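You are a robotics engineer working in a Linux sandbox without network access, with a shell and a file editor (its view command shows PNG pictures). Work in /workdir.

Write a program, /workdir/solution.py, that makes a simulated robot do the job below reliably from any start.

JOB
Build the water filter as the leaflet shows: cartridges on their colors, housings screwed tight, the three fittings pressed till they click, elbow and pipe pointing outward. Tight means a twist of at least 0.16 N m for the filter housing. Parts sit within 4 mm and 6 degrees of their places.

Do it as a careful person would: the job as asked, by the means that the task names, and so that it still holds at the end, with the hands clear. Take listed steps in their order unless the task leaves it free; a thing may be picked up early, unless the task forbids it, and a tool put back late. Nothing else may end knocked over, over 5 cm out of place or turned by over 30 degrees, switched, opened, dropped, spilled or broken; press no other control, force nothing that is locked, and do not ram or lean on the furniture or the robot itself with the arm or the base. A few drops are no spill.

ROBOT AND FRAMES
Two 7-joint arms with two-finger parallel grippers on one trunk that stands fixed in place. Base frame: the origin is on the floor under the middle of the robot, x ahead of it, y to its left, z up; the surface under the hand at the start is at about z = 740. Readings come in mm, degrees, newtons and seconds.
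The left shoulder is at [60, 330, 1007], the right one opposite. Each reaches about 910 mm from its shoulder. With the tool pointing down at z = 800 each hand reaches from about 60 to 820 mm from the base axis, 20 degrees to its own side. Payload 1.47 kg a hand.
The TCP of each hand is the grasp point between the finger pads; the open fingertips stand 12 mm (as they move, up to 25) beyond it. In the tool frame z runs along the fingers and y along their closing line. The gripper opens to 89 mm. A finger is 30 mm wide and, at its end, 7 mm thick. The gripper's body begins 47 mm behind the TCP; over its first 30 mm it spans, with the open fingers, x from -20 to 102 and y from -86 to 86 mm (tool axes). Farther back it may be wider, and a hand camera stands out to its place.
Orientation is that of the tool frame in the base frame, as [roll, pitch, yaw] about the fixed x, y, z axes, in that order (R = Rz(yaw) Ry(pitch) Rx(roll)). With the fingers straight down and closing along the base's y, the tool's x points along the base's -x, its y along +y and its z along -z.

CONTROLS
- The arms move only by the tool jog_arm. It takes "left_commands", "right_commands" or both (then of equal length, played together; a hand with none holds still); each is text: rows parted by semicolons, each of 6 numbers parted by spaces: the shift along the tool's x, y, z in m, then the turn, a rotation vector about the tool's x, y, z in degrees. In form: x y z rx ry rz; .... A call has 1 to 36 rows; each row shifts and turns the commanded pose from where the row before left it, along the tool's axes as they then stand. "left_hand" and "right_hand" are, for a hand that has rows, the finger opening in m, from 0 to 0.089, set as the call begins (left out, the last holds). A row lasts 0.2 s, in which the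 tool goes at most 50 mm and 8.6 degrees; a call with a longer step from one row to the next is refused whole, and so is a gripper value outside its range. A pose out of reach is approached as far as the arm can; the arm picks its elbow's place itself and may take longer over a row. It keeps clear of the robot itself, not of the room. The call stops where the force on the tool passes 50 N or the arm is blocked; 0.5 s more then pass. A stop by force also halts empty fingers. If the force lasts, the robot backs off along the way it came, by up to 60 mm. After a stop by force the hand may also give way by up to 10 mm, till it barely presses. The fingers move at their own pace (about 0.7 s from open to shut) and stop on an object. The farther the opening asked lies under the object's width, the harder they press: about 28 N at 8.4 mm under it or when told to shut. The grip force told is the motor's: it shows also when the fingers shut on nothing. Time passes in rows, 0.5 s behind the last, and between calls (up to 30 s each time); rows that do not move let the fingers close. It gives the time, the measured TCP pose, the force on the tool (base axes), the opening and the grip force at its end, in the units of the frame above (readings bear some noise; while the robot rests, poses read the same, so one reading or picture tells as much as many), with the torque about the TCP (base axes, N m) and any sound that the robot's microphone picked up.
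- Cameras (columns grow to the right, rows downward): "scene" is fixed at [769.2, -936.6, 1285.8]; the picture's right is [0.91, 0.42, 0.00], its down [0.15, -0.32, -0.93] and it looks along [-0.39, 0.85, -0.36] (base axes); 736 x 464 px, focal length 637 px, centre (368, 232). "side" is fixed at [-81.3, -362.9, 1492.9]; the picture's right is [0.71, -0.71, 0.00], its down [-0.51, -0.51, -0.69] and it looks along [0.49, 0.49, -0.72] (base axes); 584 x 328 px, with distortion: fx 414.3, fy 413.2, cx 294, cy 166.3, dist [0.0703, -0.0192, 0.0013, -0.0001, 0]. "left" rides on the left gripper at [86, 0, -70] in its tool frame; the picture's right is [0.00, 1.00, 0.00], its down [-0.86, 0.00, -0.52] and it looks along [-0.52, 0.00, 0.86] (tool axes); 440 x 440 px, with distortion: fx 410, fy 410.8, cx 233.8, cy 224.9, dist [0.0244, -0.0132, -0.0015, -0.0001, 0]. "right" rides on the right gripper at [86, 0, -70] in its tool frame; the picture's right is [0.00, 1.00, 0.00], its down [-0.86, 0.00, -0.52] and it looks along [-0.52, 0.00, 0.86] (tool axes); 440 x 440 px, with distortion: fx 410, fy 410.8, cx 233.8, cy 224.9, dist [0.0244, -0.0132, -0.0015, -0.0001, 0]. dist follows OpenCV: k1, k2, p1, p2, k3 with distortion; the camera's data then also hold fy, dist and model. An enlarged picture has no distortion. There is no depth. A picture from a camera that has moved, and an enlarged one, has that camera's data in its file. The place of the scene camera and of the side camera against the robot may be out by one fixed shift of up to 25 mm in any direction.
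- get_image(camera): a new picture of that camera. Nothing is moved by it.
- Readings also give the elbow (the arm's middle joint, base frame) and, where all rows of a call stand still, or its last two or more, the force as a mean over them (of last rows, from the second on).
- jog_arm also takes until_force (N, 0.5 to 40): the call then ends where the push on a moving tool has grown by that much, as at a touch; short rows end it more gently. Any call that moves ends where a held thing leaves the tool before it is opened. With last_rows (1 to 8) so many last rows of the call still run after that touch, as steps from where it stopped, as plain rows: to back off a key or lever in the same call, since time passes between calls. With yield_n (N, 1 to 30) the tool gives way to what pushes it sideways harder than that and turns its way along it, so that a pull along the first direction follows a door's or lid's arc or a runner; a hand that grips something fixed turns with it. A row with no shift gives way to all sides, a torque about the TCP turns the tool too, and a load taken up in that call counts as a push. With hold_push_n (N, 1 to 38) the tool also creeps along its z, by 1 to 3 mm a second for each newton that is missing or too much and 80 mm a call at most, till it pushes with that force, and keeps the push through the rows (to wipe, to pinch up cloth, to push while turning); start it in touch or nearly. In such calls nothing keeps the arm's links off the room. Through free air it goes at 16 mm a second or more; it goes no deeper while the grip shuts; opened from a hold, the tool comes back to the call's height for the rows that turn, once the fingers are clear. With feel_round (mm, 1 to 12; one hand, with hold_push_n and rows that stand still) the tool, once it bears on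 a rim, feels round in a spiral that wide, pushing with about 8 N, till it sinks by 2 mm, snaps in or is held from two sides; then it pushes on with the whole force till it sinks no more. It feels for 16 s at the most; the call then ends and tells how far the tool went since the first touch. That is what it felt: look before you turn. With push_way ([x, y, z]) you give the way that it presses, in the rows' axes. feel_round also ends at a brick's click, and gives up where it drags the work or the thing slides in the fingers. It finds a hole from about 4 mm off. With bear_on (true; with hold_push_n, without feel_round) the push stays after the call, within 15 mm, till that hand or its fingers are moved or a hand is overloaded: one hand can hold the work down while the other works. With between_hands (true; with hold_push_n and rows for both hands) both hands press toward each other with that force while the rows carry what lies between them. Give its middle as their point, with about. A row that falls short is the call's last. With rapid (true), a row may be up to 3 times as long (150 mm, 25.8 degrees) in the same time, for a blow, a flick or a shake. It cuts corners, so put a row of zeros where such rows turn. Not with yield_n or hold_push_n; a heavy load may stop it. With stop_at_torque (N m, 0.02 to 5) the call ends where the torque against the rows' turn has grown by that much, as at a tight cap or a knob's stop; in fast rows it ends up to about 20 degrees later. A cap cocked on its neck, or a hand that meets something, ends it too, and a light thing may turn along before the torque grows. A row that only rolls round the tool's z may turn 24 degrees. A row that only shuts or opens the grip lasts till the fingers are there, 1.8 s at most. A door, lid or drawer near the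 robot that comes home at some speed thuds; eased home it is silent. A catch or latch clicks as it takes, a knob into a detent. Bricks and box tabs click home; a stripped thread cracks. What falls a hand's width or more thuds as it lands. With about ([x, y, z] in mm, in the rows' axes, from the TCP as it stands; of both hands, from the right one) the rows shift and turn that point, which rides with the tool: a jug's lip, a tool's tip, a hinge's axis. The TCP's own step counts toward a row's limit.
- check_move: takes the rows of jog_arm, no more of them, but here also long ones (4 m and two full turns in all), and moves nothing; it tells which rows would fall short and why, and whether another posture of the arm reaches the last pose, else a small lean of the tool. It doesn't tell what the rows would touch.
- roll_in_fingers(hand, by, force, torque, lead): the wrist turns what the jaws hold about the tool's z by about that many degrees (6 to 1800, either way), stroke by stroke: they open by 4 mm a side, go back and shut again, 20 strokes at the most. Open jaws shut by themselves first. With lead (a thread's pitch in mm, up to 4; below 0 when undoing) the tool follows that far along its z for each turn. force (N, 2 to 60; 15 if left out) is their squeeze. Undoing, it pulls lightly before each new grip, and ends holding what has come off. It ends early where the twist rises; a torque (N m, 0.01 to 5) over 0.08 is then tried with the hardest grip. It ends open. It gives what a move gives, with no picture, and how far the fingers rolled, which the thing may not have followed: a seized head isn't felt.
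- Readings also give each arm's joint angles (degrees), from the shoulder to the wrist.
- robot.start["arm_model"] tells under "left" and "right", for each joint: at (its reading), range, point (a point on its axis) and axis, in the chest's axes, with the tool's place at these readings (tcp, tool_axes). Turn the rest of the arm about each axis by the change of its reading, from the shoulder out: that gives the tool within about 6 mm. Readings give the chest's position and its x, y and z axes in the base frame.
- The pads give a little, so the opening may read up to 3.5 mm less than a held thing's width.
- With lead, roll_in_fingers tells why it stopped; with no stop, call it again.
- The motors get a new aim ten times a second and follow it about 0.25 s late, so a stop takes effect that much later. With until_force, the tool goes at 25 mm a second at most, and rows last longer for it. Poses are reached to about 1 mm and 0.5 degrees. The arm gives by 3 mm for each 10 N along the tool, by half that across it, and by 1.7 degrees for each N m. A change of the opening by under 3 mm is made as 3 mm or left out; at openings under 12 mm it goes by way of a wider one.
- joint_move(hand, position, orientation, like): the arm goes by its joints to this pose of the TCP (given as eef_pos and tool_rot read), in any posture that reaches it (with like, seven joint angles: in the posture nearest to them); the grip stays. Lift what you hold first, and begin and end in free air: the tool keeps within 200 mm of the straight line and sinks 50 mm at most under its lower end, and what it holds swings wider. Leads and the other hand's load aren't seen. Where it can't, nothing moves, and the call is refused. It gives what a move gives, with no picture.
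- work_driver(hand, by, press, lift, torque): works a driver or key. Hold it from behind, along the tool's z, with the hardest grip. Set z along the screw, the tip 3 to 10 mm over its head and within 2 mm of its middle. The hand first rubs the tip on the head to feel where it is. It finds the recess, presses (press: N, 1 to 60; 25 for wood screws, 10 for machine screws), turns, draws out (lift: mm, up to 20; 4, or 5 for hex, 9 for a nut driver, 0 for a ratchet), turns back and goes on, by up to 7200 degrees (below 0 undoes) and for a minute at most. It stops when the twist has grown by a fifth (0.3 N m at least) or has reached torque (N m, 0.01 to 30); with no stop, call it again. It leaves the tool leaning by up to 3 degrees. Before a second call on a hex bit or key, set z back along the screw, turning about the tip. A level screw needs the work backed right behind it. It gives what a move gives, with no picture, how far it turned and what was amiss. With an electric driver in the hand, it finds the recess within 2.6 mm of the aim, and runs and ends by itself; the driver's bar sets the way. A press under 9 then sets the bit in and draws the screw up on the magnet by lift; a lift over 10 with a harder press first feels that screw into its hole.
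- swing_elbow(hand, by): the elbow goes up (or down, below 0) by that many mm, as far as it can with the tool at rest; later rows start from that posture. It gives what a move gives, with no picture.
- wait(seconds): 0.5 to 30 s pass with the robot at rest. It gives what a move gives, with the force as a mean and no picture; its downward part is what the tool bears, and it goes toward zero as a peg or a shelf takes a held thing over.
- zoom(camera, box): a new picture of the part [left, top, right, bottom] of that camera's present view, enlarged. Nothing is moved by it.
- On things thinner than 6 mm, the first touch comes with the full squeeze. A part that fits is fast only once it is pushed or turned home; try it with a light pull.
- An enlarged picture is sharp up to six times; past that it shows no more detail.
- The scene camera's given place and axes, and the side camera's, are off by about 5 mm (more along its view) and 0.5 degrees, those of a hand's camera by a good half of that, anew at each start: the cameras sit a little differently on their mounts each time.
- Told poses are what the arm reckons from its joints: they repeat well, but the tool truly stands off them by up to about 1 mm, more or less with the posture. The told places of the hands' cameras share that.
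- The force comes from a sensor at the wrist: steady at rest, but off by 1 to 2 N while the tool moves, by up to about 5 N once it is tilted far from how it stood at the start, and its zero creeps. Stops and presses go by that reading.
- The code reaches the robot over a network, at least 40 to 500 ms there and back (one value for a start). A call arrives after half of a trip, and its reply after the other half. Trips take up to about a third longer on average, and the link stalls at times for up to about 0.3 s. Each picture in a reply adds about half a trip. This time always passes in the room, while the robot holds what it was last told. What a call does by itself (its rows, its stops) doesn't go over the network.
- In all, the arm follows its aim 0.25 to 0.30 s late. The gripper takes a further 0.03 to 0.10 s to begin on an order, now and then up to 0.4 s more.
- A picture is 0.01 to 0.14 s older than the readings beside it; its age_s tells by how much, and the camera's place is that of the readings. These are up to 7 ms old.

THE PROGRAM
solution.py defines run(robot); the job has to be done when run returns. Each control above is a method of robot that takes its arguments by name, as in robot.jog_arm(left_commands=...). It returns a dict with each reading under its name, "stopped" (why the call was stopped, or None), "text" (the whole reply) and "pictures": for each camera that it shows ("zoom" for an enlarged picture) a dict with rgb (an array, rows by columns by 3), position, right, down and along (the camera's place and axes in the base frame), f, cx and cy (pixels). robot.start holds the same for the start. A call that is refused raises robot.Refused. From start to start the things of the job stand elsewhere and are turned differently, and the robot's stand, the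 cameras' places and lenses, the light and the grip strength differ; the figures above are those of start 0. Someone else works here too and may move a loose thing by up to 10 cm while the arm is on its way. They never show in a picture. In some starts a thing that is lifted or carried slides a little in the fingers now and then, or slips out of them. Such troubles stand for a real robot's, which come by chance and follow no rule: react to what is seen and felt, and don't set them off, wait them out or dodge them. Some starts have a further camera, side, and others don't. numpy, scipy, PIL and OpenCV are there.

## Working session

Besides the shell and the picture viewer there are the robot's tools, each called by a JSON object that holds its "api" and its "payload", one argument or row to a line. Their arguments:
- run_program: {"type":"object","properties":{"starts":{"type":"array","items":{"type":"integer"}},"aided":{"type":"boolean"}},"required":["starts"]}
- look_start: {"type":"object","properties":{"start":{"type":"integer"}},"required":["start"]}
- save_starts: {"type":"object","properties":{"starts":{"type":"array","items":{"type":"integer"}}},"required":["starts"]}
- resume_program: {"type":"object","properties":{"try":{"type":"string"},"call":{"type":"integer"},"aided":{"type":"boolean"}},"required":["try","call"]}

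Start 0 reads:
time_s: 0.0
left_eef_pos: [403.4, 226.8, 1072.9]
left_tool_rot: [-180.0, 0.0, -179.9]
left_contact_force: [0.0, 0.0, 0.0]
left_torque: [0.0, 0.0, 0.0]
left_opening: 89.0
left_gripper_force: 0.0
left_joint angles: [36.5, -24.4, -15.7, 122.3, -6.5, 81.4, -156.8]
left_elbow: [8.1, 386.1, 1295.2]
right_eef_pos: [440.6, -143.3, 1050.0]
right_tool_rot: [180.0, 0.1, 180.0]
right_contact_force: [0.0, 0.0, 0.0]
right_torque: [0.0, 0.0, 0.0]
right_opening: 89.0
right_gripper_force: 0.2
right_joint angles: [83.3, -18.0, -49.6, 114.6, -14.0, 77.6, -141.8]
right_elbow: [93.1, -393.0, 1296.1]
chest position: [0.3, -0.2, 1007.0]
chest axes: [[1.0, 0.0004, 0.0], [-0.0004, 1.0, 0.0], [0.0, 0.0, 1.0]]
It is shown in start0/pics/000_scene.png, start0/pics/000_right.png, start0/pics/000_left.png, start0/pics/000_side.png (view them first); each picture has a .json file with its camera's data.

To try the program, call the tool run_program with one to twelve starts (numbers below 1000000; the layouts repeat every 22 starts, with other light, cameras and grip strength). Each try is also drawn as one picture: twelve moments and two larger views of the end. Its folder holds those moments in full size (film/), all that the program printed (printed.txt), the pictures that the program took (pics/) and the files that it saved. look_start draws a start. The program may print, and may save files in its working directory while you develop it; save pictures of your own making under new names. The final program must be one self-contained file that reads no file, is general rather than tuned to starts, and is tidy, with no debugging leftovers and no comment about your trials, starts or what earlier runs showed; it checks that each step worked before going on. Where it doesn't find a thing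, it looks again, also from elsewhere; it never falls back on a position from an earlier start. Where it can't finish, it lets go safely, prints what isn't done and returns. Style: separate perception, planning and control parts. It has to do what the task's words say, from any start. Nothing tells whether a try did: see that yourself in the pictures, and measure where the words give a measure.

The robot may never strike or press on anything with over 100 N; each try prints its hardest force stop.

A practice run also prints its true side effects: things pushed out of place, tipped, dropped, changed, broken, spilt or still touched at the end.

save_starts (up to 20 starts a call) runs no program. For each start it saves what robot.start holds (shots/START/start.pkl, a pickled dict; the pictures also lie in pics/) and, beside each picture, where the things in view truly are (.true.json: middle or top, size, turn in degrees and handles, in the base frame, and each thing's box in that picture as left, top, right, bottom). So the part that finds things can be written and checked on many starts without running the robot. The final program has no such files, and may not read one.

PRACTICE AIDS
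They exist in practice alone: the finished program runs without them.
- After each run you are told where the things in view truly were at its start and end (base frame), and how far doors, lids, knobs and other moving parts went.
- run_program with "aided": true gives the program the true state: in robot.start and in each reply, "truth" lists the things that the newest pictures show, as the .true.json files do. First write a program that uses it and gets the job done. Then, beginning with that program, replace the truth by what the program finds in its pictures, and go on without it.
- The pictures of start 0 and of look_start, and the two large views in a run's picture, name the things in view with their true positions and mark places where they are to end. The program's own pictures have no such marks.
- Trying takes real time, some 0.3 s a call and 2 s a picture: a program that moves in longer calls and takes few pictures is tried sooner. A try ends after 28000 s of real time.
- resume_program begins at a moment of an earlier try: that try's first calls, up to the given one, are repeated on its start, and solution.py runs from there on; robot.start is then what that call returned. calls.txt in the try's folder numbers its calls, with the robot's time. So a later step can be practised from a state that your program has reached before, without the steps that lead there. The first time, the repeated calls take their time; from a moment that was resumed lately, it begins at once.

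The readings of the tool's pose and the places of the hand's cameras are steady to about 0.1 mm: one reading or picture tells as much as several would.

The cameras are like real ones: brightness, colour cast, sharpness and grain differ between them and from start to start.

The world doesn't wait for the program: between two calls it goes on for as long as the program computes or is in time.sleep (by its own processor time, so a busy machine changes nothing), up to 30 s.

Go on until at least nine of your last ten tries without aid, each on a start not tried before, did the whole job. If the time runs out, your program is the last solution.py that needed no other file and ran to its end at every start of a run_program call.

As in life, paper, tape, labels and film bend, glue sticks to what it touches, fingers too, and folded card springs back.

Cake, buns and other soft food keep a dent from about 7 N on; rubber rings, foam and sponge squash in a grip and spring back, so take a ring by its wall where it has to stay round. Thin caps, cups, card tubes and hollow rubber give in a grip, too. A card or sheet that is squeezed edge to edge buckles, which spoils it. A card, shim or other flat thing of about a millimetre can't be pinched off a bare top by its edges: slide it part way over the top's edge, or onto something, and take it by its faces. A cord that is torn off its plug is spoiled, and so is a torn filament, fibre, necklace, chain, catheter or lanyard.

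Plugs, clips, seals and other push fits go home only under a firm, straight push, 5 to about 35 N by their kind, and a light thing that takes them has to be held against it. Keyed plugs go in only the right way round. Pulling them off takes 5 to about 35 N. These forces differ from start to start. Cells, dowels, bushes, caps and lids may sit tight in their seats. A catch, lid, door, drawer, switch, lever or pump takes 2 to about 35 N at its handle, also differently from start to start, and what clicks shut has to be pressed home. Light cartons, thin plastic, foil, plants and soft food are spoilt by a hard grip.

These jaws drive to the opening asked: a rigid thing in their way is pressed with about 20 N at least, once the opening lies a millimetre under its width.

```bash
cd /workdir; ls -laR . | head -50; cat start0/pics/*.json; nproc; free -g; python3 -V
```

```text
.:
total 16
drwxr-xr-x  4 agent agent 4096 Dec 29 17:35 .
drwxr-xr-x 22 root  root  4096 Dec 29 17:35 ..
drwxr-xr-x  2 agent agent 4096 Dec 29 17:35 pics
drwxr-xr-x  3 agent agent 4096 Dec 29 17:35 start0

./pics:
total 8
drwxr-xr-x 2 agent agent 4096 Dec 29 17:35 .
drwxr-xr-x 4 agent agent 4096 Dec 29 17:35 ..

./start0:
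total 12
drwxr-xr-x 3 agent agent 4096 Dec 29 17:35 .
drwxr-xr-x 4 agent agent 4096 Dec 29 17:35 ..
drwxr-xr-x 2 agent agent 4096 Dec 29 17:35 pics

./start0/pics:
total 1260
drwxr-xr-x 2 agent agent   4096 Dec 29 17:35 .
drwxr-xr-x 3 agent agent   4096 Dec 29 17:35 ..
-rw-r--r-- 1 agent agent    274 Jan  1  1970 000_left.json
-rw-r--r-- 1 agent agent 248174 Jan  1  1970 000_left.png
-rw-r--r-- 1 agent agent    274 Jan  1  1970 000_right.json
-rw-r--r-- 1 agent agent 246197 Jan  1  1970 000_right.png
-rw-r--r-- 1 agent agent    196 Jan  1  1970 000_scene.json
-rw-r--r-- 1 agent agent 495753 Jan  1  1970 000_scene.png
-rw-r--r-- 1 agent agent    276 Jan  1  1970 000_side.json
-rw-r--r-- 1 agent agent 265208 Jan  1  1970 000_side.png
{"position": [318.0, 226.1, 1144.1], "right": [-0.0016, 1.0, -0.0002], "down": [0.8567, 0.0015, 0.5157], "along": [0.5157, 0.0007, -0.8567], "f": 410.0, "cx": 233.8, "cy": 224.9, "fy": 410.8, "dist": [0.0244, -0.0132, -0.0015, -0.0001, 0], "model": "radial", "age_s": 0.031}{"position": [355.1, -143.1, 1118.7], "right": [-0.0001, 1.0, 0.0006], "down": [0.8555, -0.0003, 0.5179], "along": [0.5179, 0.0006, -0.8555], "f": 410.0, "cx": 233.8, "cy": 224.9, "fy": 410.8, "dist": [0.0244, -0.0132, -0.0015, -0.0001, 0], "model": "radial", "age_s": 0.04}{"position": [769.2, -936.6, 1285.8], "right": [0.9091, 0.4165, 0.0], "down": [0.1482, -0.3235, -0.9346], "along": [-0.3893, 0.8496, -0.3558], "f": 637.4, "cx": 368.0, "cy": 232.0, "age_s": 0.051}{"position": [-81.3, -362.9, 1492.9], "right": [0.7067, -0.7075, 0.0], "down": [-0.5092, -0.5086, -0.6943], "along": [0.4912, 0.4907, -0.7197], "f": 414.3, "cx": 294.0, "cy": 166.3, "fy": 413.2, "dist": [0.0703, -0.0192, 0.0013, -0.0001, 0], "model": "radial", "age_s": 0.042}2
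               total        used        free      shared  buff/cache   available
Mem:               3           0           3           0           0           3
Swap:              0           0           0
Python 3.13.15
```

View /workdir/start0/pics/000_scene.png

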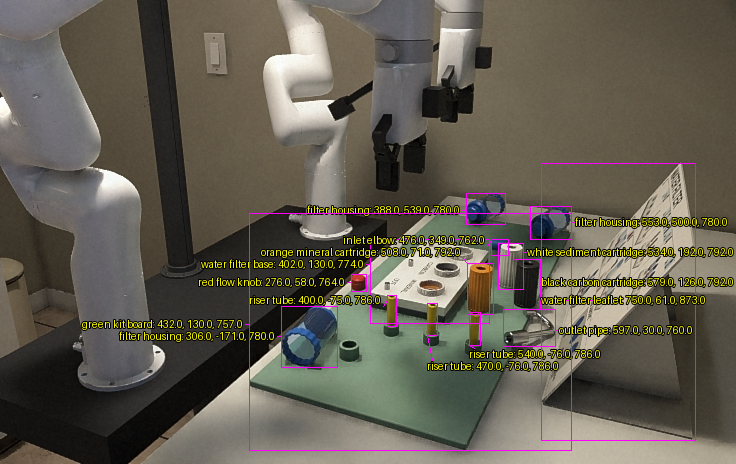

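View /workdir/start0/pics/000_right.png

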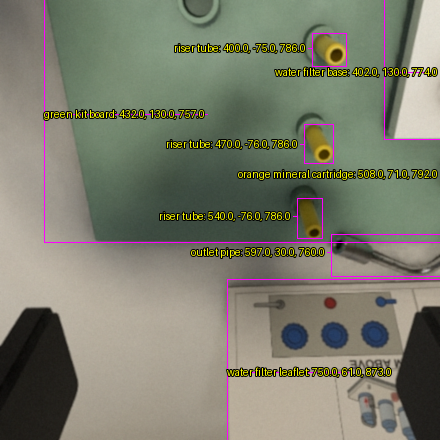

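View /workdir/start0/pics/000_left.png

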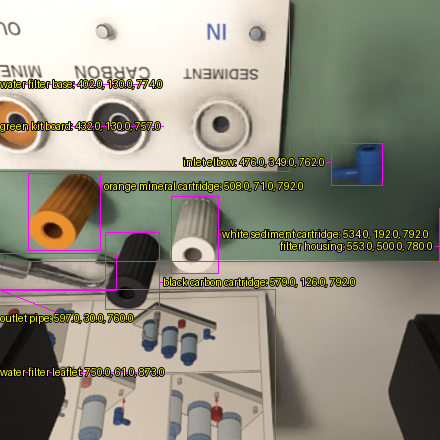

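View /workdir/start0/pics/000_side.png

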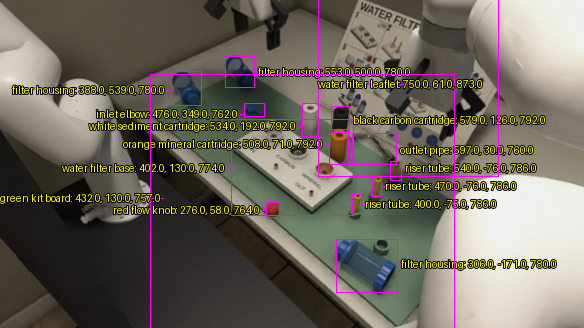

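{"api": "save_starts", "payload": {
  "starts": [0,1,2,3,4,5,6,7,8,9,10,11,12,13,14,15,16,17,18,19]
}}

```text
shots/0: start.pkl, pics/000_scene.true.json, pics/000_right.true.json, pics/000_left.true.json, pics/000_side.true.json
shots/1: start.pkl, pics/000_scene.true.json, pics/000_right.true.json, pics/000_left.true.json, pics/000_side.true.json
shots/2: start.pkl, pics/000_scene.true.json, pics/000_right.true.json, pics/000_left.true.json, pics/000_side.true.json
shots/3: start.pkl, pics/000_scene.true.json, pics/000_right.true.json, pics/000_left.true.json, pics/000_side.true.json
shots/4: start.pkl, pics/000_scene.true.json, pics/000_right.true.json, pics/000_left.true.json, pics/000_side.true.json
shots/5: start.pkl, pics/000_scene.true.json, pics/000_right.true.json, pics/000_left.true.json, pics/000_side.true.json
shots/6: start.pkl, pics/000_scene.true.json, pics/000_right.true.json, pics/000_left.true.json, pics/000_side.true.json
shots/7: start.pkl, pics/000_scene.true.json, pics/000_right.true.json, pics/000_left.true.json, pics/000_side.true.json
shots/8: start.pkl, pics/000_scene.true.json, pics/000_right.true.json, pics/000_left.true.json, pics/000_side.true.json
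shots/9: start.pkl, pics/000_scene.true.json, pics/000_right.true.json, pics/000_left.true.json, pics/000_side.true.json
shots/10: start.pkl, pics/000_scene.true.json, pics/000_right.true.json, pics/000_left.true.json, pics/000_side.true.json
shots/11: start.pkl, pics/000_scene.true.json, pics/000_right.true.json, pics/000_left.true.json, pics/000_side.true.json
shots/12: start.pkl, pics/000_scene.true.json, pics/000_right.true.json, pics/000_left.true.json, pics/000_side.true.json
shots/13: start.pkl, pics/000_scene.true.json, pics/000_right.true.json, pics/000_left.true.json, pics/000_side.true.json
shots/14: start.pkl, pics/000_scene.true.json, pics/000_right.true.json, pics/000_left.true.json, pics/000_side.true.json
shots/15: start.pkl, pics/000_scene.true.json, pics/000_right.true.json, pics/000_left.true.json, pics/000_side.true.json
shots/16: start.pkl, pics/000_scene.true.json, pics/000_right.true.json, pics/000_left.true.json, pics/000_side.true.json
shots/17: start.pkl, pics/000_scene.true.json, pics/000_right.true.json, pics/000_left.true.json, pics/000_side.true.json
shots/18: start.pkl, pics/000_scene.true.json, pics/000_right.true.json, pics/000_left.true.json, pics/000_side.true.json
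shots/19: start.pkl, pics/000_scene.true.json, pics/000_right.true.json, pics/000_left.true.json, pics/000_side.true.json
```

```bash
cd /workdir; ls -R shots | head -40; cat shots/0/pics/*scene.true.json; python3 -c "
import pickle
d=pickle.load(open('shots/0/start.pkl','rb'))
for k,v in d.items():
    if k!='pictures': print(k, ':', v)
for k,v in d['pictures'].items(): print(k, {a:(b if a!='rgb' else b.shape) for a,b in v.items()})
"
```

```text
shots:
0
1
10
11
12
13
14
15
16
17
18
19
2
3
4
5
6
7
8
9

shots/0:
pics
start.pkl

shots/0/pics:
000_left.json
000_left.png
000_left.true.json
000_right.json
000_right.png
000_right.true.json
000_scene.json
000_scene.png
000_scene.true.json
000_side.json
000_side.png
000_side.true.json

{"time_s": 0.0, "things": [{"name": "water filter base", "centre": [402.0, 130.0, 774.0], "size": [280.0, 140.0, 45.0], "yaw": -90.0, "tilt": 0, "foot_top_z": [752.0, 797.0], "box": [370, 239, 489, 323]}, {"name": "riser tube", "centre": [540.0, -76.0, 786.0], "size": [14.0, 14.0, 68.0], "yaw": -90.0, "tilt": 0, "foot_top_z": [752.0, 820.0], "box": [469, 312, 480, 345]}, {"name": "white sediment cartridge", "centre": [534.0, 192.0, 792.0], "size": [40.0, 38.0, 80.0], "yaw": -167.0, "tilt": 0, "foot_top_z": [752.0, 832.0], "box": [498, 243, 523, 289]}, {"name": "riser tube", "centre": [470.0, -76.0, 786.0], "size": [14.0, 14.0, 68.0], "yaw": -90.0, "tilt": 0, "foot_top_z": [752.0, 820.0], "box": [427, 303, 437, 335]}, {"name": "black carbon cartridge", "centre": [579.0, 126.0, 792.0], "size": [40.0, 38.0, 80.0], "yaw": -176.0, "tilt": 0, "foot_top_z": [752.0, 832.0], "box": [513, 259, 540, 309]}, {"name": "riser tube", "centre": [400.0, -75.0, 786.0], "size": [14.0, 14.0, 68.0], "yaw": -90.0, "tilt": 0, "foot_top_z": [752.0, 820.0], "box": [387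, 295, 396, 326]}, {"name": "orange mineral cartridge", "centre": [508.0, 71.0, 792.0], "size": [40.0, 38.0, 80.0], "yaw": -15.0, "tilt": 0, "foot_top_z": [752.0, 832.0], "box": [467, 263, 493, 314]}, {"name": "filter housing", "centre": [553.0, 500.0, 780.0], "size": [58.0, 57.0, 110.0], "yaw": -16.0, "tilt": 90, "foot_top_z": [752.0, 809.0], "box": [530, 206, 571, 239]}, {"name": "filter housing", "centre": [388.0, 539.0, 780.0], "size": [58.0, 57.0, 110.0], "yaw": -17.0, "tilt": 90, "foot_top_z": [751.0, 809.0], "box": [466, 193, 505, 224]}, {"name": "filter housing", "centre": [306.0, -171.0, 780.0], "size": [58.0, 57.0, 110.0], "yaw": -173.0, "tilt": 90, "foot_top_z": [752.0, 809.0], "box": [281, 306, 337, 367]}, {"name": "inlet elbow", "centre": [476.0, 349.0, 762.0], "size": [47.0, 24.0, 34.0], "yaw": 100.0, "tilt": 90, "foot_top_z": [745.0, 778.0], "box": [491, 239, 508, 255]}, {"name": "red flow knob", "centre": [276.0, 58.0, 764.0], "size": [28.0, 28.0, 24.0], "yaw": -122.0, "tilt": 0, "foot_top_z": [752.0, 776.0], "box": [351, 274, 366, 291]}, {"name": "outlet pipe", "centre": [597.0, 30.0, 760.0], "size": [73.0, 22.0, 131.0], "yaw": 148.0, "tilt": 102, "foot_top_z": [728.0, 793.0], "box": [503, 309, 555, 346]}, {"name": "green kit board", "centre": [432.0, 130.0, 757.0], "size": [840.0, 330.0, 34.0], "yaw": -90.0, "tilt": 0, "foot_top_z": [740.0, 774.0], "box": [249, 213, 571, 450]}, {"name": "water filter leaflet", "centre": [750.0, 61.0, 873.0], "size": [420.0, 193.0, 265.0], "yaw": -88.0, "tilt": 0, "foot_top_z": [740.0, 1005.0], "box": [541, 163, 695, 440]}]}stopped : None
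text : time_s: 0.0
left_eef_pos: [403.4, 226.8, 1072.9]
left_tool_rot: [-180.0, 0.0, -179.9]
left_contact_force: [0.0, 0.0, 0.0]
left_torque: [0.0, 0.0, 0.0]
left_opening: 89.0
left_gripper_force: 0.0
left_joint angles: [36.5, -24.4, -15.7, 122.3, -6.5, 81.4, -156.8]
left_elbow: [8.1, 386.1, 1295.2]
right_eef_pos: [440.6, -143.3, 1050.0]
right_tool_rot: [180.0, 0.1, 180.0]
right_contact_force: [0.0, 0.0, 0.0]
right_torque: [0.0, 0.0, 0.0]
right_opening: 89.0
right_gripper_force: 0.2
right_joint angles: [83.3, -18.0, -49.6, 114.6, -14.0, 77.6, -141.8]
right_elbow: [93.1, -393.0, 1296.1]
chest position: [0.3, -0.2, 1007.0]
chest axes: [[1.0, 0.0004, 0.0], [-0.0004, 1.0, 0.0], [0.0, 0.0, 1.0]]
time_s : 0.0
left_eef_pos : [403.4, 226.8, 1072.9]
left_tool_rot : [-180.0, 0.0, -179.9]
left_contact_force : [0.0, 0.0, 0.0]
left_torque : [0.0, 0.0, 0.0]
left_opening : 89.0
left_gripper_force : 0.0
left_joint angles : [36.5, -24.4, -15.7, 122.3, -6.5, 81.4, -156.8]
left_elbow : [8.1, 386.1, 1295.2]
right_eef_pos : [440.6, -143.3, 1050.0]
right_tool_rot : [180.0, 0.1, 180.0]
right_contact_force : [0.0, 0.0, 0.0]
right_torque : [0.0, 0.0, 0.0]
right_opening : 89.0
right_gripper_force : 0.2
right_joint angles : [83.3, -18.0, -49.6, 114.6, -14.0, 77.6, -141.8]
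right_elbow : [93.1, -393.0, 1296.1]
chest position : [0.3, -0.2, 1007.0]
chest axes : [[1.0, 0.0004, 0.0], [-0.0004, 1.0, 0.0], [0.0, 0.0, 1.0]]
arm_model : {'left': {'at': [36.47, -24.4, -15.66, 122.27, -6.46, 81.37, -156.83], 'range': [[-175.0, 175.0], [-116.0, 118.0], [-175.0, 175.0], [-3.0, 181.0], [-175.0, 175.0], [-95.0, 178.0], [-175.0, 175.0]], 'point': [[60.0, 330.0, 0.0], [60.0, 330.0, 0.0], [-37.3, 402.0, 266.8], [8.1, 386.0, 287.7], [333.6, 256.5, 312.5], [333.6, 256.5, 312.5], [403.5, 226.7, 215.5]], 'axis': [[0.0, 0.0, -1.0], [0.5944, 0.8042, 0.0], [0.3322, -0.2456, -0.9107], [0.3746, 0.9204, -0.1115], [-0.9093, 0.3882, 0.1499], [0.3926, 0.9197, -0.0003], [0.0, 0.0003, 1.0]], 'slides': [False, False, False, False, False, False, False], 'tcp': [403.5, 226.6, 65.7], 'tool_axes': [[-1.0, -0.0008, 0.0], [-0.0008, 1.0, -0.0003], [0.0, -0.0003, -1.0]]}, 'right': {'at': [83.34, -18.03, -49.64, 114.57, -14.03, 77.56, -141.78], 'range': [[-175.0, 175.0], [-116.0, 118.0], [-175.0, 175.0], [-3.0, 181.0], [-175.0, 175.0], [-95.0, 178.0], [-175.0, 175.0]], 'point': [[60.0, -330.0, 0.0], [60.0, -330.0, 0.0], [49.5, -420.1, 278.6], [93.0, -392.6, 289.1], [380.2, -190.6, 289.6], [380.2, -190.6, 289.6], [440.2, -143.6, 192.8]], 'axis': [[0.0, 0.0, 1.0], [-0.9933, 0.1159, 0.0], [-0.0359, -0.3075, 0.9509], [-0.5593, 0.7947, 0.2359], [0.7681, 0.6038, -0.2131], [-0.6182, 0.786, -0.001], [0.0025, 0.0007, -1.0]], 'slides': [False, False, False, False, False, False, False], 'tcp': [440.6, -143.5, 43.0], 'tool_axes': [[-1.0, 0.0006, -0.0025], [0.0006, 1.0, 0.0008], [0.0025, 0.0007, -1.0]]}}
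scene {'position': array([ 769.2, -936.6, 1285.8]), 'right': array([0.9091, 0.4165, 0.    ]), 'down': array([ 0.1482, -0.3235, -0.9346]), 'along': array([-0.3893,  0.8496, -0.3558]), 'f': 637.4, 'cx': 368.0, 'cy': 232.0, 'age_s': 0.051, 'rgb': (464, 736, 3)}
right {'position': array([ 355.1, -143.1, 1118.7]), 'right': array([-1.e-04,  1.e+00,  6.e-04]), 'down': array([ 8.555e-01, -3.000e-04,  5.179e-01]), 'along': array([ 5.179e-01,  6.000e-04, -8.555e-01]), 'f': 410.0, 'cx': 233.8, 'cy': 224.9, 'fy': 410.8, 'dist': array([ 0.0244, -0.0132, -0.0015, -0.0001,  0.    ]), 'model': 'radial', 'age_s': 0.04, 'rgb': (440, 440, 3)}
left {'position': array([ 318. ,  226.1, 1144.1]), 'right': array([-1.6e-03,  1.0e+00, -2.0e-04]), 'down': array([0.8567, 0.0015, 0.5157]), 'along': array([ 5.157e-01,  7.000e-04, -8.567e-01]), 'f': 410.0, 'cx': 233.8, 'cy': 224.9, 'fy': 410.8, 'dist': array([ 0.0244, -0.0132, -0.0015, -0.0001,  0.    ]), 'model': 'radial', 'age_s': 0.031, 'rgb': (440, 440, 3)}
side {'position': array([ -81.3, -362.9, 1492.9]), 'right': array([ 0.7067, -0.7075,  0.    ]), 'down': array([-0.5092, -0.5086, -0.6943]), 'along': array([ 0.4912,  0.4907, -0.7197]), 'f': 414.3, 'cx': 294.0, 'cy': 166.3, 'fy': 413.2, 'dist': array([ 0.0703, -0.0192,  0.0013, -0.0001,  0.    ]), 'model': 'radial', 'age_s': 0.042, 'rgb': (328, 584, 3)}
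```

{"api": "save_starts", "payload": {
  "starts": [20,21,22,23,24,25,26,27,28,29,30,31,32,33,34,35,36,37,38,39]
}}

```text
shots/20: start.pkl, pics/000_scene.true.json, pics/000_right.true.json, pics/000_left.true.json, pics/000_side.true.json
shots/21: start.pkl, pics/000_scene.true.json, pics/000_right.true.json, pics/000_left.true.json, pics/000_side.true.json
shots/22: start.pkl, pics/000_scene.true.json, pics/000_right.true.json, pics/000_left.true.json, pics/000_side.true.json
shots/23: start.pkl, pics/000_scene.true.json, pics/000_right.true.json, pics/000_left.true.json, pics/000_side.true.json
shots/24: start.pkl, pics/000_scene.true.json, pics/000_right.true.json, pics/000_left.true.json, pics/000_side.true.json
shots/25: start.pkl, pics/000_scene.true.json, pics/000_right.true.json, pics/000_left.true.json, pics/000_side.true.json
shots/26: start.pkl, pics/000_scene.true.json, pics/000_right.true.json, pics/000_left.true.json, pics/000_side.true.json
shots/27: start.pkl, pics/000_scene.true.json, pics/000_right.true.json, pics/000_left.true.json, pics/000_side.true.json
shots/28: start.pkl, pics/000_scene.true.json, pics/000_right.true.json, pics/000_left.true.json, pics/000_side.true.json
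shots/29: start.pkl, pics/000_scene.true.json, pics/000_right.true.json, pics/000_left.true.json, pics/000_side.true.json
shots/30: start.pkl, pics/000_scene.true.json, pics/000_right.true.json, pics/000_left.true.json, pics/000_side.true.json
shots/31: start.pkl, pics/000_scene.true.json, pics/000_right.true.json, pics/000_left.true.json, pics/000_side.true.json
shots/32: start.pkl, pics/000_scene.true.json, pics/000_right.true.json, pics/000_left.true.json, pics/000_side.true.json
shots/33: start.pkl, pics/000_scene.true.json, pics/000_right.true.json, pics/000_left.true.json, pics/000_side.true.json
shots/34: start.pkl, pics/000_scene.true.json, pics/000_right.true.json, pics/000_left.true.json, pics/000_side.true.json
shots/35: start.pkl, pics/000_scene.true.json, pics/000_right.true.json, pics/000_left.true.json, pics/000_side.true.json
shots/36: start.pkl, pics/000_scene.true.json, pics/000_right.true.json, pics/000_left.true.json, pics/000_side.true.json
shots/37: start.pkl, pics/000_scene.true.json, pics/000_right.true.json, pics/000_left.true.json, pics/000_side.true.json
shots/38: start.pkl, pics/000_scene.true.json, pics/000_right.true.json, pics/000_left.true.json, pics/000_side.true.json
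shots/39: start.pkl, pics/000_scene.true.json, pics/000_right.true.json, pics/000_left.true.json, pics/000_side.true.json
```

```bash
cd /workdir; mkdir -p dev view; cat > dev/sheet.py <<'E'
import pickle,sys,numpy as np
from PIL import Image, ImageDraw
def sheet(ims,cols,path,labels=None):
    w=max(i.shape[1] for i in ims);h=max(i.shape[0] for i in ims)
    rows=(len(ims)+cols-1)//cols
    S=Image.new('RGB',(w*cols,h*rows))
    d=ImageDraw.Draw(S)
    for k,i in enumerate(ims):
        S.paste(Image.fromarray(i),(k%cols*w,k//cols*h))
        if labels: d.text((k%cols*w+4,k//cols*h+4),str(labels[k]),fill=(255,255,0))
    S.save(path)
if __name__=='__main__':
    for j in range(2):
        ids=range(j*12,j*12+12)
        ims=[pickle.load(open(f'shots/{i}/start.pkl','rb'))['pictures']['scene']['rgb'] for i in ids]
        sheet(ims,3,f'view/scenes{j}.png',list(ids))
E
python3 dev/sheet.py
python3 - <<'E'
import json,glob,pickle
for i in range(24):
    T={}
    for f in glob.glob(f'/workdir/shots/{i}/pics/*.true.json'):
        for t in json.load(open(f))['things']:
            T[(t['name'],tuple(t['centre']))]=t
    d=pickle.load(open(f'/workdir/shots/{i}/start.pkl','rb'))
    print('==',i,list(d['pictures']),d['pictures']['scene']['position'],d['left_eef_pos'],d['right_eef_pos'],d['chest position'],d['arm_model']['left']['point'][0])
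    s=''
    for k in sorted(T):
        t=T[k]; s+=f"{t['name'].split()[-1][:4]}{t['name'][0]} {[int(c) for c in t['centre']]} y{t['yaw']:.0f} t{t['tilt']}; "
    print(s.replace(', ',','))
E
```

```text
== 0 ['scene', 'right', 'left', 'side'] [ 769.2 -936.6 1285.8] [403.4, 226.8, 1072.9] [440.6, -143.3, 1050.0] [0.3, -0.2, 1007.0] [60.0, 330.0, 0.0]
cartb [579,126,792] y-176 t0; housf [306,-171,780] y-173 t90; housf [388,539,780] y-17 t90; housf [553,500,780] y-16 t90; boarg [432,130,757] y-90 t0; elboi [476,349,762] y100 t90; carto [508,71,792] y-15 t0; pipeo [597,30,760] y148 t102; knobr [276,58,764] y-122 t0; tuber [400,-75,786] y-90 t0; tuber [470,-76,786] y-90 t0; tuber [540,-76,786] y-90 t0; basew [402,130,774] y-90 t0; leafw [750,61,873] y-88 t0; cartw [534,192,792] y-167 t0; 
== 1 ['scene', 'right', 'left', 'side'] [  273.2 -1127.3  1256.9] [427.7, 176.2, 1032.9] [435.0, -159.1, 1014.2] [-0.1, -0.1, 1007.0] [60.0, 330.0, 0.0]
cartb [548,174,792] y95 t0; housf [375,459,780] y163 t90; housf [392,323,780] y74 t90; housf [549,-291,780] y-170 t90; boarg [431,67,757] y-91 t0; elboi [561,260,762] y-150 t90; carto [584,435,792] y-178 t0; pipeo [484,-208,761] y121 t94; knobr [536,-60,764] y83 t0; tuber [397,-137,786] y-91 t0; tuber [467,-138,786] y-91 t0; tuber [536,-140,786] y-91 t0; basew [376,70,774] y62 t0; leafw [775,45,873] y-84 t0; cartw [590,376,792] y-160 t0; 
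== 2 ['scene', 'right', 'left', 'side'] [ 876.9 -718.8 1258.8] [384.4, 74.0, 1106.6] [425.4, -323.3, 1034.5] [0.0, -0.0, 1006.9] [60.0, 330.0, 0.0]
cartb [329,113,792] y-34 t0; housf [494,-398,780] y134 t90; housf [607,316,780] y7 t90; housf [621,63,780] y173 t90; boarg [485,5,757] y-90 t0; elboi [303,231,750] y-123 t90; carto [331,-11,792] y-19 t0; pipeo [639,-255,757] y-77 t90; knobr [303,-79,752] y-133 t0; tuber [455,-200,786] y-90 t0; tuber [525,-200,786] y-90 t0; tuber [595,-200,786] y-90 t0; basew [455,5,774] y-90 t0; cartw [597,-70,792] y10 t0; 
== 3 ['scene', 'right', 'left', 'side'] [ 681.8 -722.8 1286.9] [370.4, 125.8, 1085.3] [438.7, -147.0, 1001.9] [0.1, -0.0, 1007.1] [60.0, 330.0, 0.0]
cartb [461,397,792] y120 t0; housf [440,285,780] y-105 t90; housf [640,333,780] y84 t90; housf [716,-3,780] y9 t90; boarg [579,53,757] y-90 t0; elboi [719,373,762] y51 t90; carto [660,453,792] y-55 t0; pipeo [566,-270,761] y-24 t94; knobr [633,-189,764] y-163 t0; tuber [549,-152,786] y-90 t0; tuber [619,-152,786] y-90 t0; tuber [689,-152,786] y-90 t0; basew [535,30,774] y-105 t0; cartw [559,322,792] y144 t0; 
== 4 ['scene', 'right', 'left', 'side'] [  183.4 -1059.1  1310.1] [315.4, 638.4, 1059.3] [439.7, -145.6, 1066.1] [0.1, -0.1, 1007.0] [60.0, 330.0, 0.0]
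cartb [570,449,792] y134 t0; housf [431,283,780] y142 t90; housf [567,-195,780] y-49 t90; housf [670,505,780] y28 t90; boarg [585,125,757] y-90 t0; elboi [438,127,762] y56 t90; carto [745,458,792] y-168 t0; pipeo [717,-257,761] y177 t94; knobr [663,184,764] y27 t0; tuber [554,-80,786] y-90 t0; tuber [624,-81,786] y-90 t0; tuber [694,-81,786] y-90 t0; basew [622,294,774] y-1 t0; cartw [673,83,792] y-36 t0; 
== 5 ['scene', 'right', 'left', 'side'] [ 925.6 -583.6 1298.4] [437.8, 150.1, 1034.7] [380.2, -263.3, 1069.2] [-0.0, 0.0, 1007.0] [60.0, 330.0, 0.0]
cartb [555,277,792] y134 t0; housf [380,-306,780] y-124 t90; housf [491,462,780] y70 t90; housf [525,351,780] y60 t90; boarg [523,45,757] y-90 t0; elboi [371,384,762] y-46 t90; carto [413,257,792] y-112 t0; pipeo [408,-208,761] y106 t94; knobr [429,-64,764] y119 t0; tuber [495,-160,786] y-90 t0; tuber [565,-159,786] y-90 t0; tuber [635,-159,786] y-90 t0; basew [531,58,774] y-174 t0; cartw [555,196,792] y93 t0; 
== 6 ['scene', 'right', 'left', 'side'] [ 297.7 -862.9 1090.4] [380.9, 91.0, 1074.1] [427.3, -319.9, 1067.2] [0.2, 0.2, 1007.0] [60.0, 330.0, 0.0]
cartb [433,349,792] y173 t0; housf [569,373,780] y24 t90; housf [583,-387,780] y6 t90; housf [685,340,780] y106 t90; boarg [532,-2,757] y-91 t0; elboi [624,139,762] y53 t90; carto [563,288,792] y-22 t0; pipeo [428,-369,761] y-178 t94; knobr [510,-357,764] y51 t0; tuber [497,-206,786] y-91 t0; tuber [567,-208,786] y-91 t0; tuber [637,-209,786] y-91 t0; basew [487,-54,775] y24 t0; cartw [691,101,792] y-19 t0; 
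== 7 ['scene', 'right', 'left', 'side'] [ 182.5 -703.7 1199. ] [434.6, 158.5, 1017.3] [410.5, -214.0, 1066.8] [-0.0, 0.0, 1006.9] [60.0, 330.0, 0.0]
cartb [354,244,792] y46 t0; housf [312,134,780] y114 t90; housf [613,191,780] y116 t90; housf [617,-16,780] y-90 t90; boarg [478,59,757] y-90 t0; elboi [415,391,762] y40 t90; carto [582,90,792] y27 t0; pipeo [337,-265,761] y0 t94; knobr [591,-296,764] y84 t0; tuber [448,-146,786] y-90 t0; tuber [518,-146,786] y-90 t0; tuber [588,-146,786] y-90 t0; basew [448,59,774] y-90 t0; cartw [614,442,792] y28 t0; 
== 8 ['scene', 'right', 'left', 'side'] [   6.  -851.2 1258.5] [387.9, 252.0, 1111.1] [383.3, -79.8, 1062.0] [-0.1, 0.2, 1006.9] [60.0, 330.0, 0.0]
cartb [372,236,792] y77 t0; housf [414,-35,780] y-157 t90; housf [513,553,780] y-165 t90; housf [542,462,780] y-153 t90; boarg [532,160,757] y-90 t0; elboi [434,538,762] y-89 t90; carto [760,469,759] y87 t90; pipeo [379,-116,755] y12 t87; knobr [347,106,752] y177 t0; tuber [503,-45,786] y-90 t0; tuber [573,-44,786] y-90 t0; tuber [643,-44,786] y-90 t0; basew [587,185,774] y-62 t0; cartw [388,466,792] y119 t0; 
== 9 ['scene', 'right', 'left', 'side'] [  35.2 -754.2 1120.6] [486.5, 123.4, 1055.7] [433.3, -268.3, 1001.0] [0.0, 0.0, 1007.0] [60.0, 330.0, 0.0]
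cartb [667,-135,792] y124 t0; housf [623,-360,780] y169 t90; housf [664,118,780] y-32 t90; housf [673,-13,780] y164 t90; boarg [580,-22,757] y-90 t0; elboi [579,392,762] y-33 t90; carto [447,302,792] y-65 t0; pipeo [697,-311,761] y-13 t94; knobr [399,-128,757] y114 t31; tuber [549,-226,786] y-90 t0; tuber [619,-227,786] y-90 t0; tuber [689,-227,786] y-90 t0; basew [550,-21,774] y-90 t0; cartw [418,10,792] y-167 t0; 
== 10 ['scene', 'right', 'left', 'side'] [ 131.6 -763.7 1238.1] [361.4, 151.6, 1085.8] [427.9, -176.1, 1040.4] [0.1, 0.1, 1007.0] [60.0, 330.0, 0.0]
cartb [623,68,792] y-152 t0; housf [442,259,780] y-90 t90; housf [589,178,780] y139 t90; housf [593,-333,780] y-22 t90; boarg [480,45,757] y-91 t0; elboi [356,267,762] y-73 t90; carto [576,291,792] y-145 t0; pipeo [313,-150,753] y85 t78; knobr [508,-360,764] y154 t0; tuber [448,-159,786] y-91 t0; tuber [518,-160,786] y-91 t0; tuber [588,-161,786] y-91 t0; basew [443,64,774] y82 t0; leafw [784,-16,873] y-84 t0; cartw [613,445,792] y-82 t0; 
== 11 ['scene', 'right', 'left', 'side'] [  -7.5 -734.  1149.6] [383.1, 80.9, 1100.0] [361.9, -288.2, 1105.0] [0.0, 0.2, 1006.9] [60.0, 330.0, 0.0]
cartb [374,20,792] y-93 t0; housf [467,251,780] y-138 t90; housf [621,-88,780] y-34 t90; housf [663,185,780] y-135 t90; boarg [530,-23,757] y-91 t0; elboi [402,333,762] y70 t90; carto [619,97,792] y-138 t0; pipeo [646,-366,761] y-158 t94; knobr [662,-187,764] y-120 t0; tuber [496,-227,786] y-91 t0; tuber [566,-229,786] y-91 t0; tuber [636,-230,786] y-91 t0; basew [500,-22,774] y-91 t0; cartw [625,378,792] y-82 t0; 
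== 12 ['scene', 'right', 'left', 'side'] [ 260.7 -874.  1132.5] [390.7, 31.7, 1092.9] [401.7, -371.1, 1111.6] [-0.0, 0.1, 1007.1] [60.0, 330.0, 0.0]
cartb [563,36,792] y148 t0; housf [299,88,780] y-45 t90; housf [312,335,780] y43 t90; housf [319,-211,780] y136 t90; boarg [433,-25,757] y-90 t0; elboi [574,138,762] y-132 t90; carto [302,-13,792] y-35 t0; pipeo [499,-362,761] y-90 t94; knobr [301,-82,764] y-172 t0; tuber [404,-230,786] y-90 t0; tuber [474,-229,786] y-90 t0; tuber [544,-229,786] y-90 t0; basew [434,11,774] y-88 t0; cartw [415,287,792] y-33 t0; 
== 13 ['scene', 'right', 'left', 'side'] [  89.5 -679.4 1220. ] [458.3, 63.3, 1044.1] [468.6, -397.5, 1076.7] [0.1, -0.1, 1007.0] [60.0, 330.0, 0.0]
cartb [429,102,792] y52 t0; housf [449,339,780] y-143 t90; housf [555,-358,780] y29 t90; housf [567,394,780] y89 t90; boarg [578,7,757] y-91 t0; elboi [611,193,762] y63 t90; carto [517,100,792] y13 t0; pipeo [485,-261,761] y-126 t94; knobr [470,-334,764] y117 t0; tuber [546,-198,786] y-91 t0; tuber [616,-199,786] y-91 t0; tuber [686,-200,786] y-91 t0; basew [582,-65,774] y164 t0; cartw [806,325,759] y-90 t90; 
== 14 ['scene', 'right', 'left', 'side'] [ 462.3 -775.  1135.3] [441.9, 139.1, 1044.7] [402.5, -228.3, 1087.1] [0.1, -0.2, 1007.0] [60.0, 330.0, 0.0]
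cartb [374,433,792] y-179 t0; housf [345,-294,780] y-164 t90; housf [491,298,780] y76 t90; housf [498,460,780] y139 t90; boarg [468,50,757] y-90 t0; elboi [315,85,762] y-105 t90; carto [379,285,792] y76 t0; pipeo [455,-251,761] y-18 t94; knobr [333,-96,764] y-61 t0; tuber [438,-155,786] y-90 t0; tuber [508,-155,786] y-90 t0; tuber [578,-155,786] y-90 t0; basew [498,75,774] y112 t0; leafw [813,63,873] y-107 t0; cartw [685,383,759] y88 t90; 
== 15 ['scene', 'right', 'left', 'side'] [ 552.7 -829.8 1094.7] [443.5, 131.6, 1015.8] [413.1, -208.2, 1019.5] [-0.0, 0.0, 1007.3] [60.0, 330.0, 0.0]
cartb [710,397,792] y70 t0; housf [543,-364,780] y84 t90; housf [582,314,780] y-63 t90; housf [676,187,780] y89 t90; boarg [585,5,757] y-90 t0; elboi [422,244,757] y-56 t90; carto [741,262,792] y-106 t0; pipeo [410,-298,757] y-64 t112; knobr [404,-31,752] y51 t0; tuber [555,-200,786] y-90 t0; tuber [625,-200,786] y-90 t0; tuber [695,-200,786] y-90 t0; basew [604,47,774] y172 t0; cartw [647,-101,792] y-116 t0; 
== 16 ['scene', 'right', 'left', 'side'] [ 105.3 -715.8 1258.3] [406.0, 221.5, 1042.1] [443.0, -134.1, 1059.6] [-0.1, 0.1, 1007.1] [60.0, 330.0, 0.0]
cartb [380,156,792] y99 t0; housf [628,449,780] y-118 t90; housf [654,257,780] y-138 t90; housf [667,83,780] y-173 t90; boarg [532,89,757] y-91 t0; elboi [668,350,762] y-136 t90; carto [447,485,792] y17 t0; pipeo [437,-295,761] y161 t94; knobr [526,-155,764] y11 t0; tuber [499,-116,786] y-91 t0; tuber [569,-117,786] y-91 t0; tuber [639,-118,786] y-91 t0; basew [502,89,774] y-91 t0; cartw [560,345,792] y21 t0; 
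== 17 ['scene', 'right', 'left', 'side'] [ 508.7 -650.  1258.2] [423.0, 187.2, 1064.9] [352.0, -171.5, 1109.6] [0.1, -0.1, 1007.0] [60.0, 330.0, 0.0]
cartb [412,384,792] y90 t0; housf [244,381,780] y-129 t90; housf [430,-165,780] y-173 t90; housf [437,570,780] y-10 t90; boarg [385,155,757] y-90 t0; elboi [341,301,762] y0 t90; carto [238,90,792] y-65 t0; pipeo [285,-210,761] y57 t94; knobr [525,-191,764] y133 t0; tuber [355,-50,786] y-90 t0; tuber [425,-50,786] y-90 t0; tuber [495,-50,786] y-90 t0; basew [431,156,774] y177 t0; leafw [722,195,873] y-98 t0; cartw [259,467,792] y20 t0; 
== 18 ['scene', 'right', 'left', 'side'] [  -82.1 -1000.3  1270. ] [370.7, 126.2, 1073.3] [442.3, -137.3, 1058.5] [0.1, -0.0, 1007.0] [60.0, 330.0, 0.0]
cartb [389,151,792] y149 t0; housf [418,474,780] y40 t90; housf [567,-297,780] y-170 t90; housf [618,491,780] y70 t90; boarg [530,93,757] y-89 t0; elboi [378,350,762] y-121 t90; carto [368,85,792] y78 t0; pipeo [370,34,754] y22 t86; knobr [431,-238,764] y-173 t0; tuber [504,-112,786] y-89 t0; tuber [574,-111,786] y-89 t0; tuber [644,-110,786] y-89 t0; basew [605,149,774] y-70 t0; cartw [749,431,759] y-96 t90; 
== 19 ['scene', 'right', 'left', 'side'] [ 118.2 -796.5 1114.6] [381.2, 90.3, 1090.1] [391.5, -245.1, 1086.2] [0.0, 0.1, 1007.1] [60.0, 330.0, 0.0]
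cartb [448,217,792] y-44 t0; housf [330,244,780] y169 t90; housf [538,-338,780] y-150 t90; housf [553,324,780] y-125 t90; boarg [431,13,757] y-92 t0; elboi [530,403,762] y43 t90; carto [561,20,792] y-97 t0; pipeo [275,-207,754] y45 t80; knobr [278,-83,764] y-52 t0; tuber [395,-192,786] y-92 t0; tuber [465,-193,786] y-92 t0; tuber [535,-195,786] y-92 t0; basew [426,11,774] y-100 t0; cartw [567,-82,792] y169 t0; 
== 20 ['scene', 'right', 'left', 'side'] [-212.3 -276.8 1237.2] [433.3, 414.9, 1050.1] [462.8, -18.0, 1088.8] [0.0, 0.2, 1006.9] [60.0, 330.0, 0.0]
cartb [327,354,792] y-119 t0; housf [381,497,780] y32 t90; housf [421,-113,780] y165 t90; housf [459,401,780] y175 t90; boarg [438,167,757] y-91 t0; elboi [301,165,762] y-90 t90; carto [486,557,792] y43 t0; pipeo [534,-7,761] y-148 t94; knobr [527,143,764] y106 t0; tuber [404,-37,786] y-91 t0; tuber [474,-38,786] y-91 t0; tuber [544,-40,786] y-91 t0; basew [408,168,774] y-91 t0; leafw [767,92,873] y-102 t0; cartw [287,249,792] y-1 t0; 
== 21 ['scene', 'right', 'left', 'side'] [ 773.3 -597.7 1176.9] [449.1, 109.2, 1043.7] [446.5, -315.8, 1030.7] [0.1, -0.1, 1007.1] [60.0, 330.0, 0.0]
cartb [538,124,792] y-107 t0; housf [456,423,780] y-107 t90; housf [470,-55,780] y-106 t90; housf [494,266,780] y-169 t90; boarg [379,20,757] y-89 t0; elboi [308,385,762] y-7 t90; carto [217,204,792] y78 t0; pipeo [303,-252,761] y-112 t94; knobr [383,-231,764] y-63 t0; tuber [351,-185,786] y-89 t0; tuber [421,-185,786] y-89 t0; tuber [491,-184,786] y-89 t0; basew [328,-12,774] y-90 t0; leafw [725,64,873] y-104 t0; cartw [329,205,792] y-38 t0; 
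== 22 ['scene', 'right', 'left', 'side'] [ 287.5 -655.7 1235.1] [423.8, 186.1, 1075.0] [375.3, -113.2, 1096.1] [-0.0, -0.0, 1007.1] [60.0, 330.0, 0.0]
cartb [579,126,792] y-176 t0; housf [306,-171,780] y-173 t90; housf [388,539,780] y-17 t90; housf [553,500,780] y-16 t90; boarg [432,130,757] y-90 t0; elboi [476,349,762] y100 t90; carto [508,71,792] y-15 t0; pipeo [597,30,760] y148 t102; knobr [276,58,764] y-122 t0; tuber [400,-75,786] y-90 t0; tuber [470,-76,786] y-90 t0; tuber [540,-76,786] y-90 t0; basew [402,130,774] y-90 t0; leafw [750,61,873] y-88 t0; cartw [534,192,792] y-168 t0; 
== 23 ['scene', 'right', 'left', 'side'] [   81.6 -1090.1  1257. ] [442.8, 134.1, 1015.5] [367.7, -135.1, 1080.4] [-0.1, -0.1, 1007.0] [60.0, 330.0, 0.0]
cartb [548,174,792] y95 t0; housf [375,459,780] y163 t90; housf [392,323,780] y74 t90; housf [549,-291,780] y-170 t90; boarg [431,67,757] y-91 t0; elboi [561,260,762] y-150 t90; carto [584,435,792] y-178 t0; pipeo [484,-208,761] y121 t94; knobr [536,-60,764] y83 t0; tuber [397,-137,786] y-91 t0; tuber [467,-138,786] y-91 t0; tuber [536,-140,786] y-91 t0; basew [376,70,774] y62 t0; leafw [775,45,873] y-84 t0; cartw [590,376,792] y-160 t0; 
```

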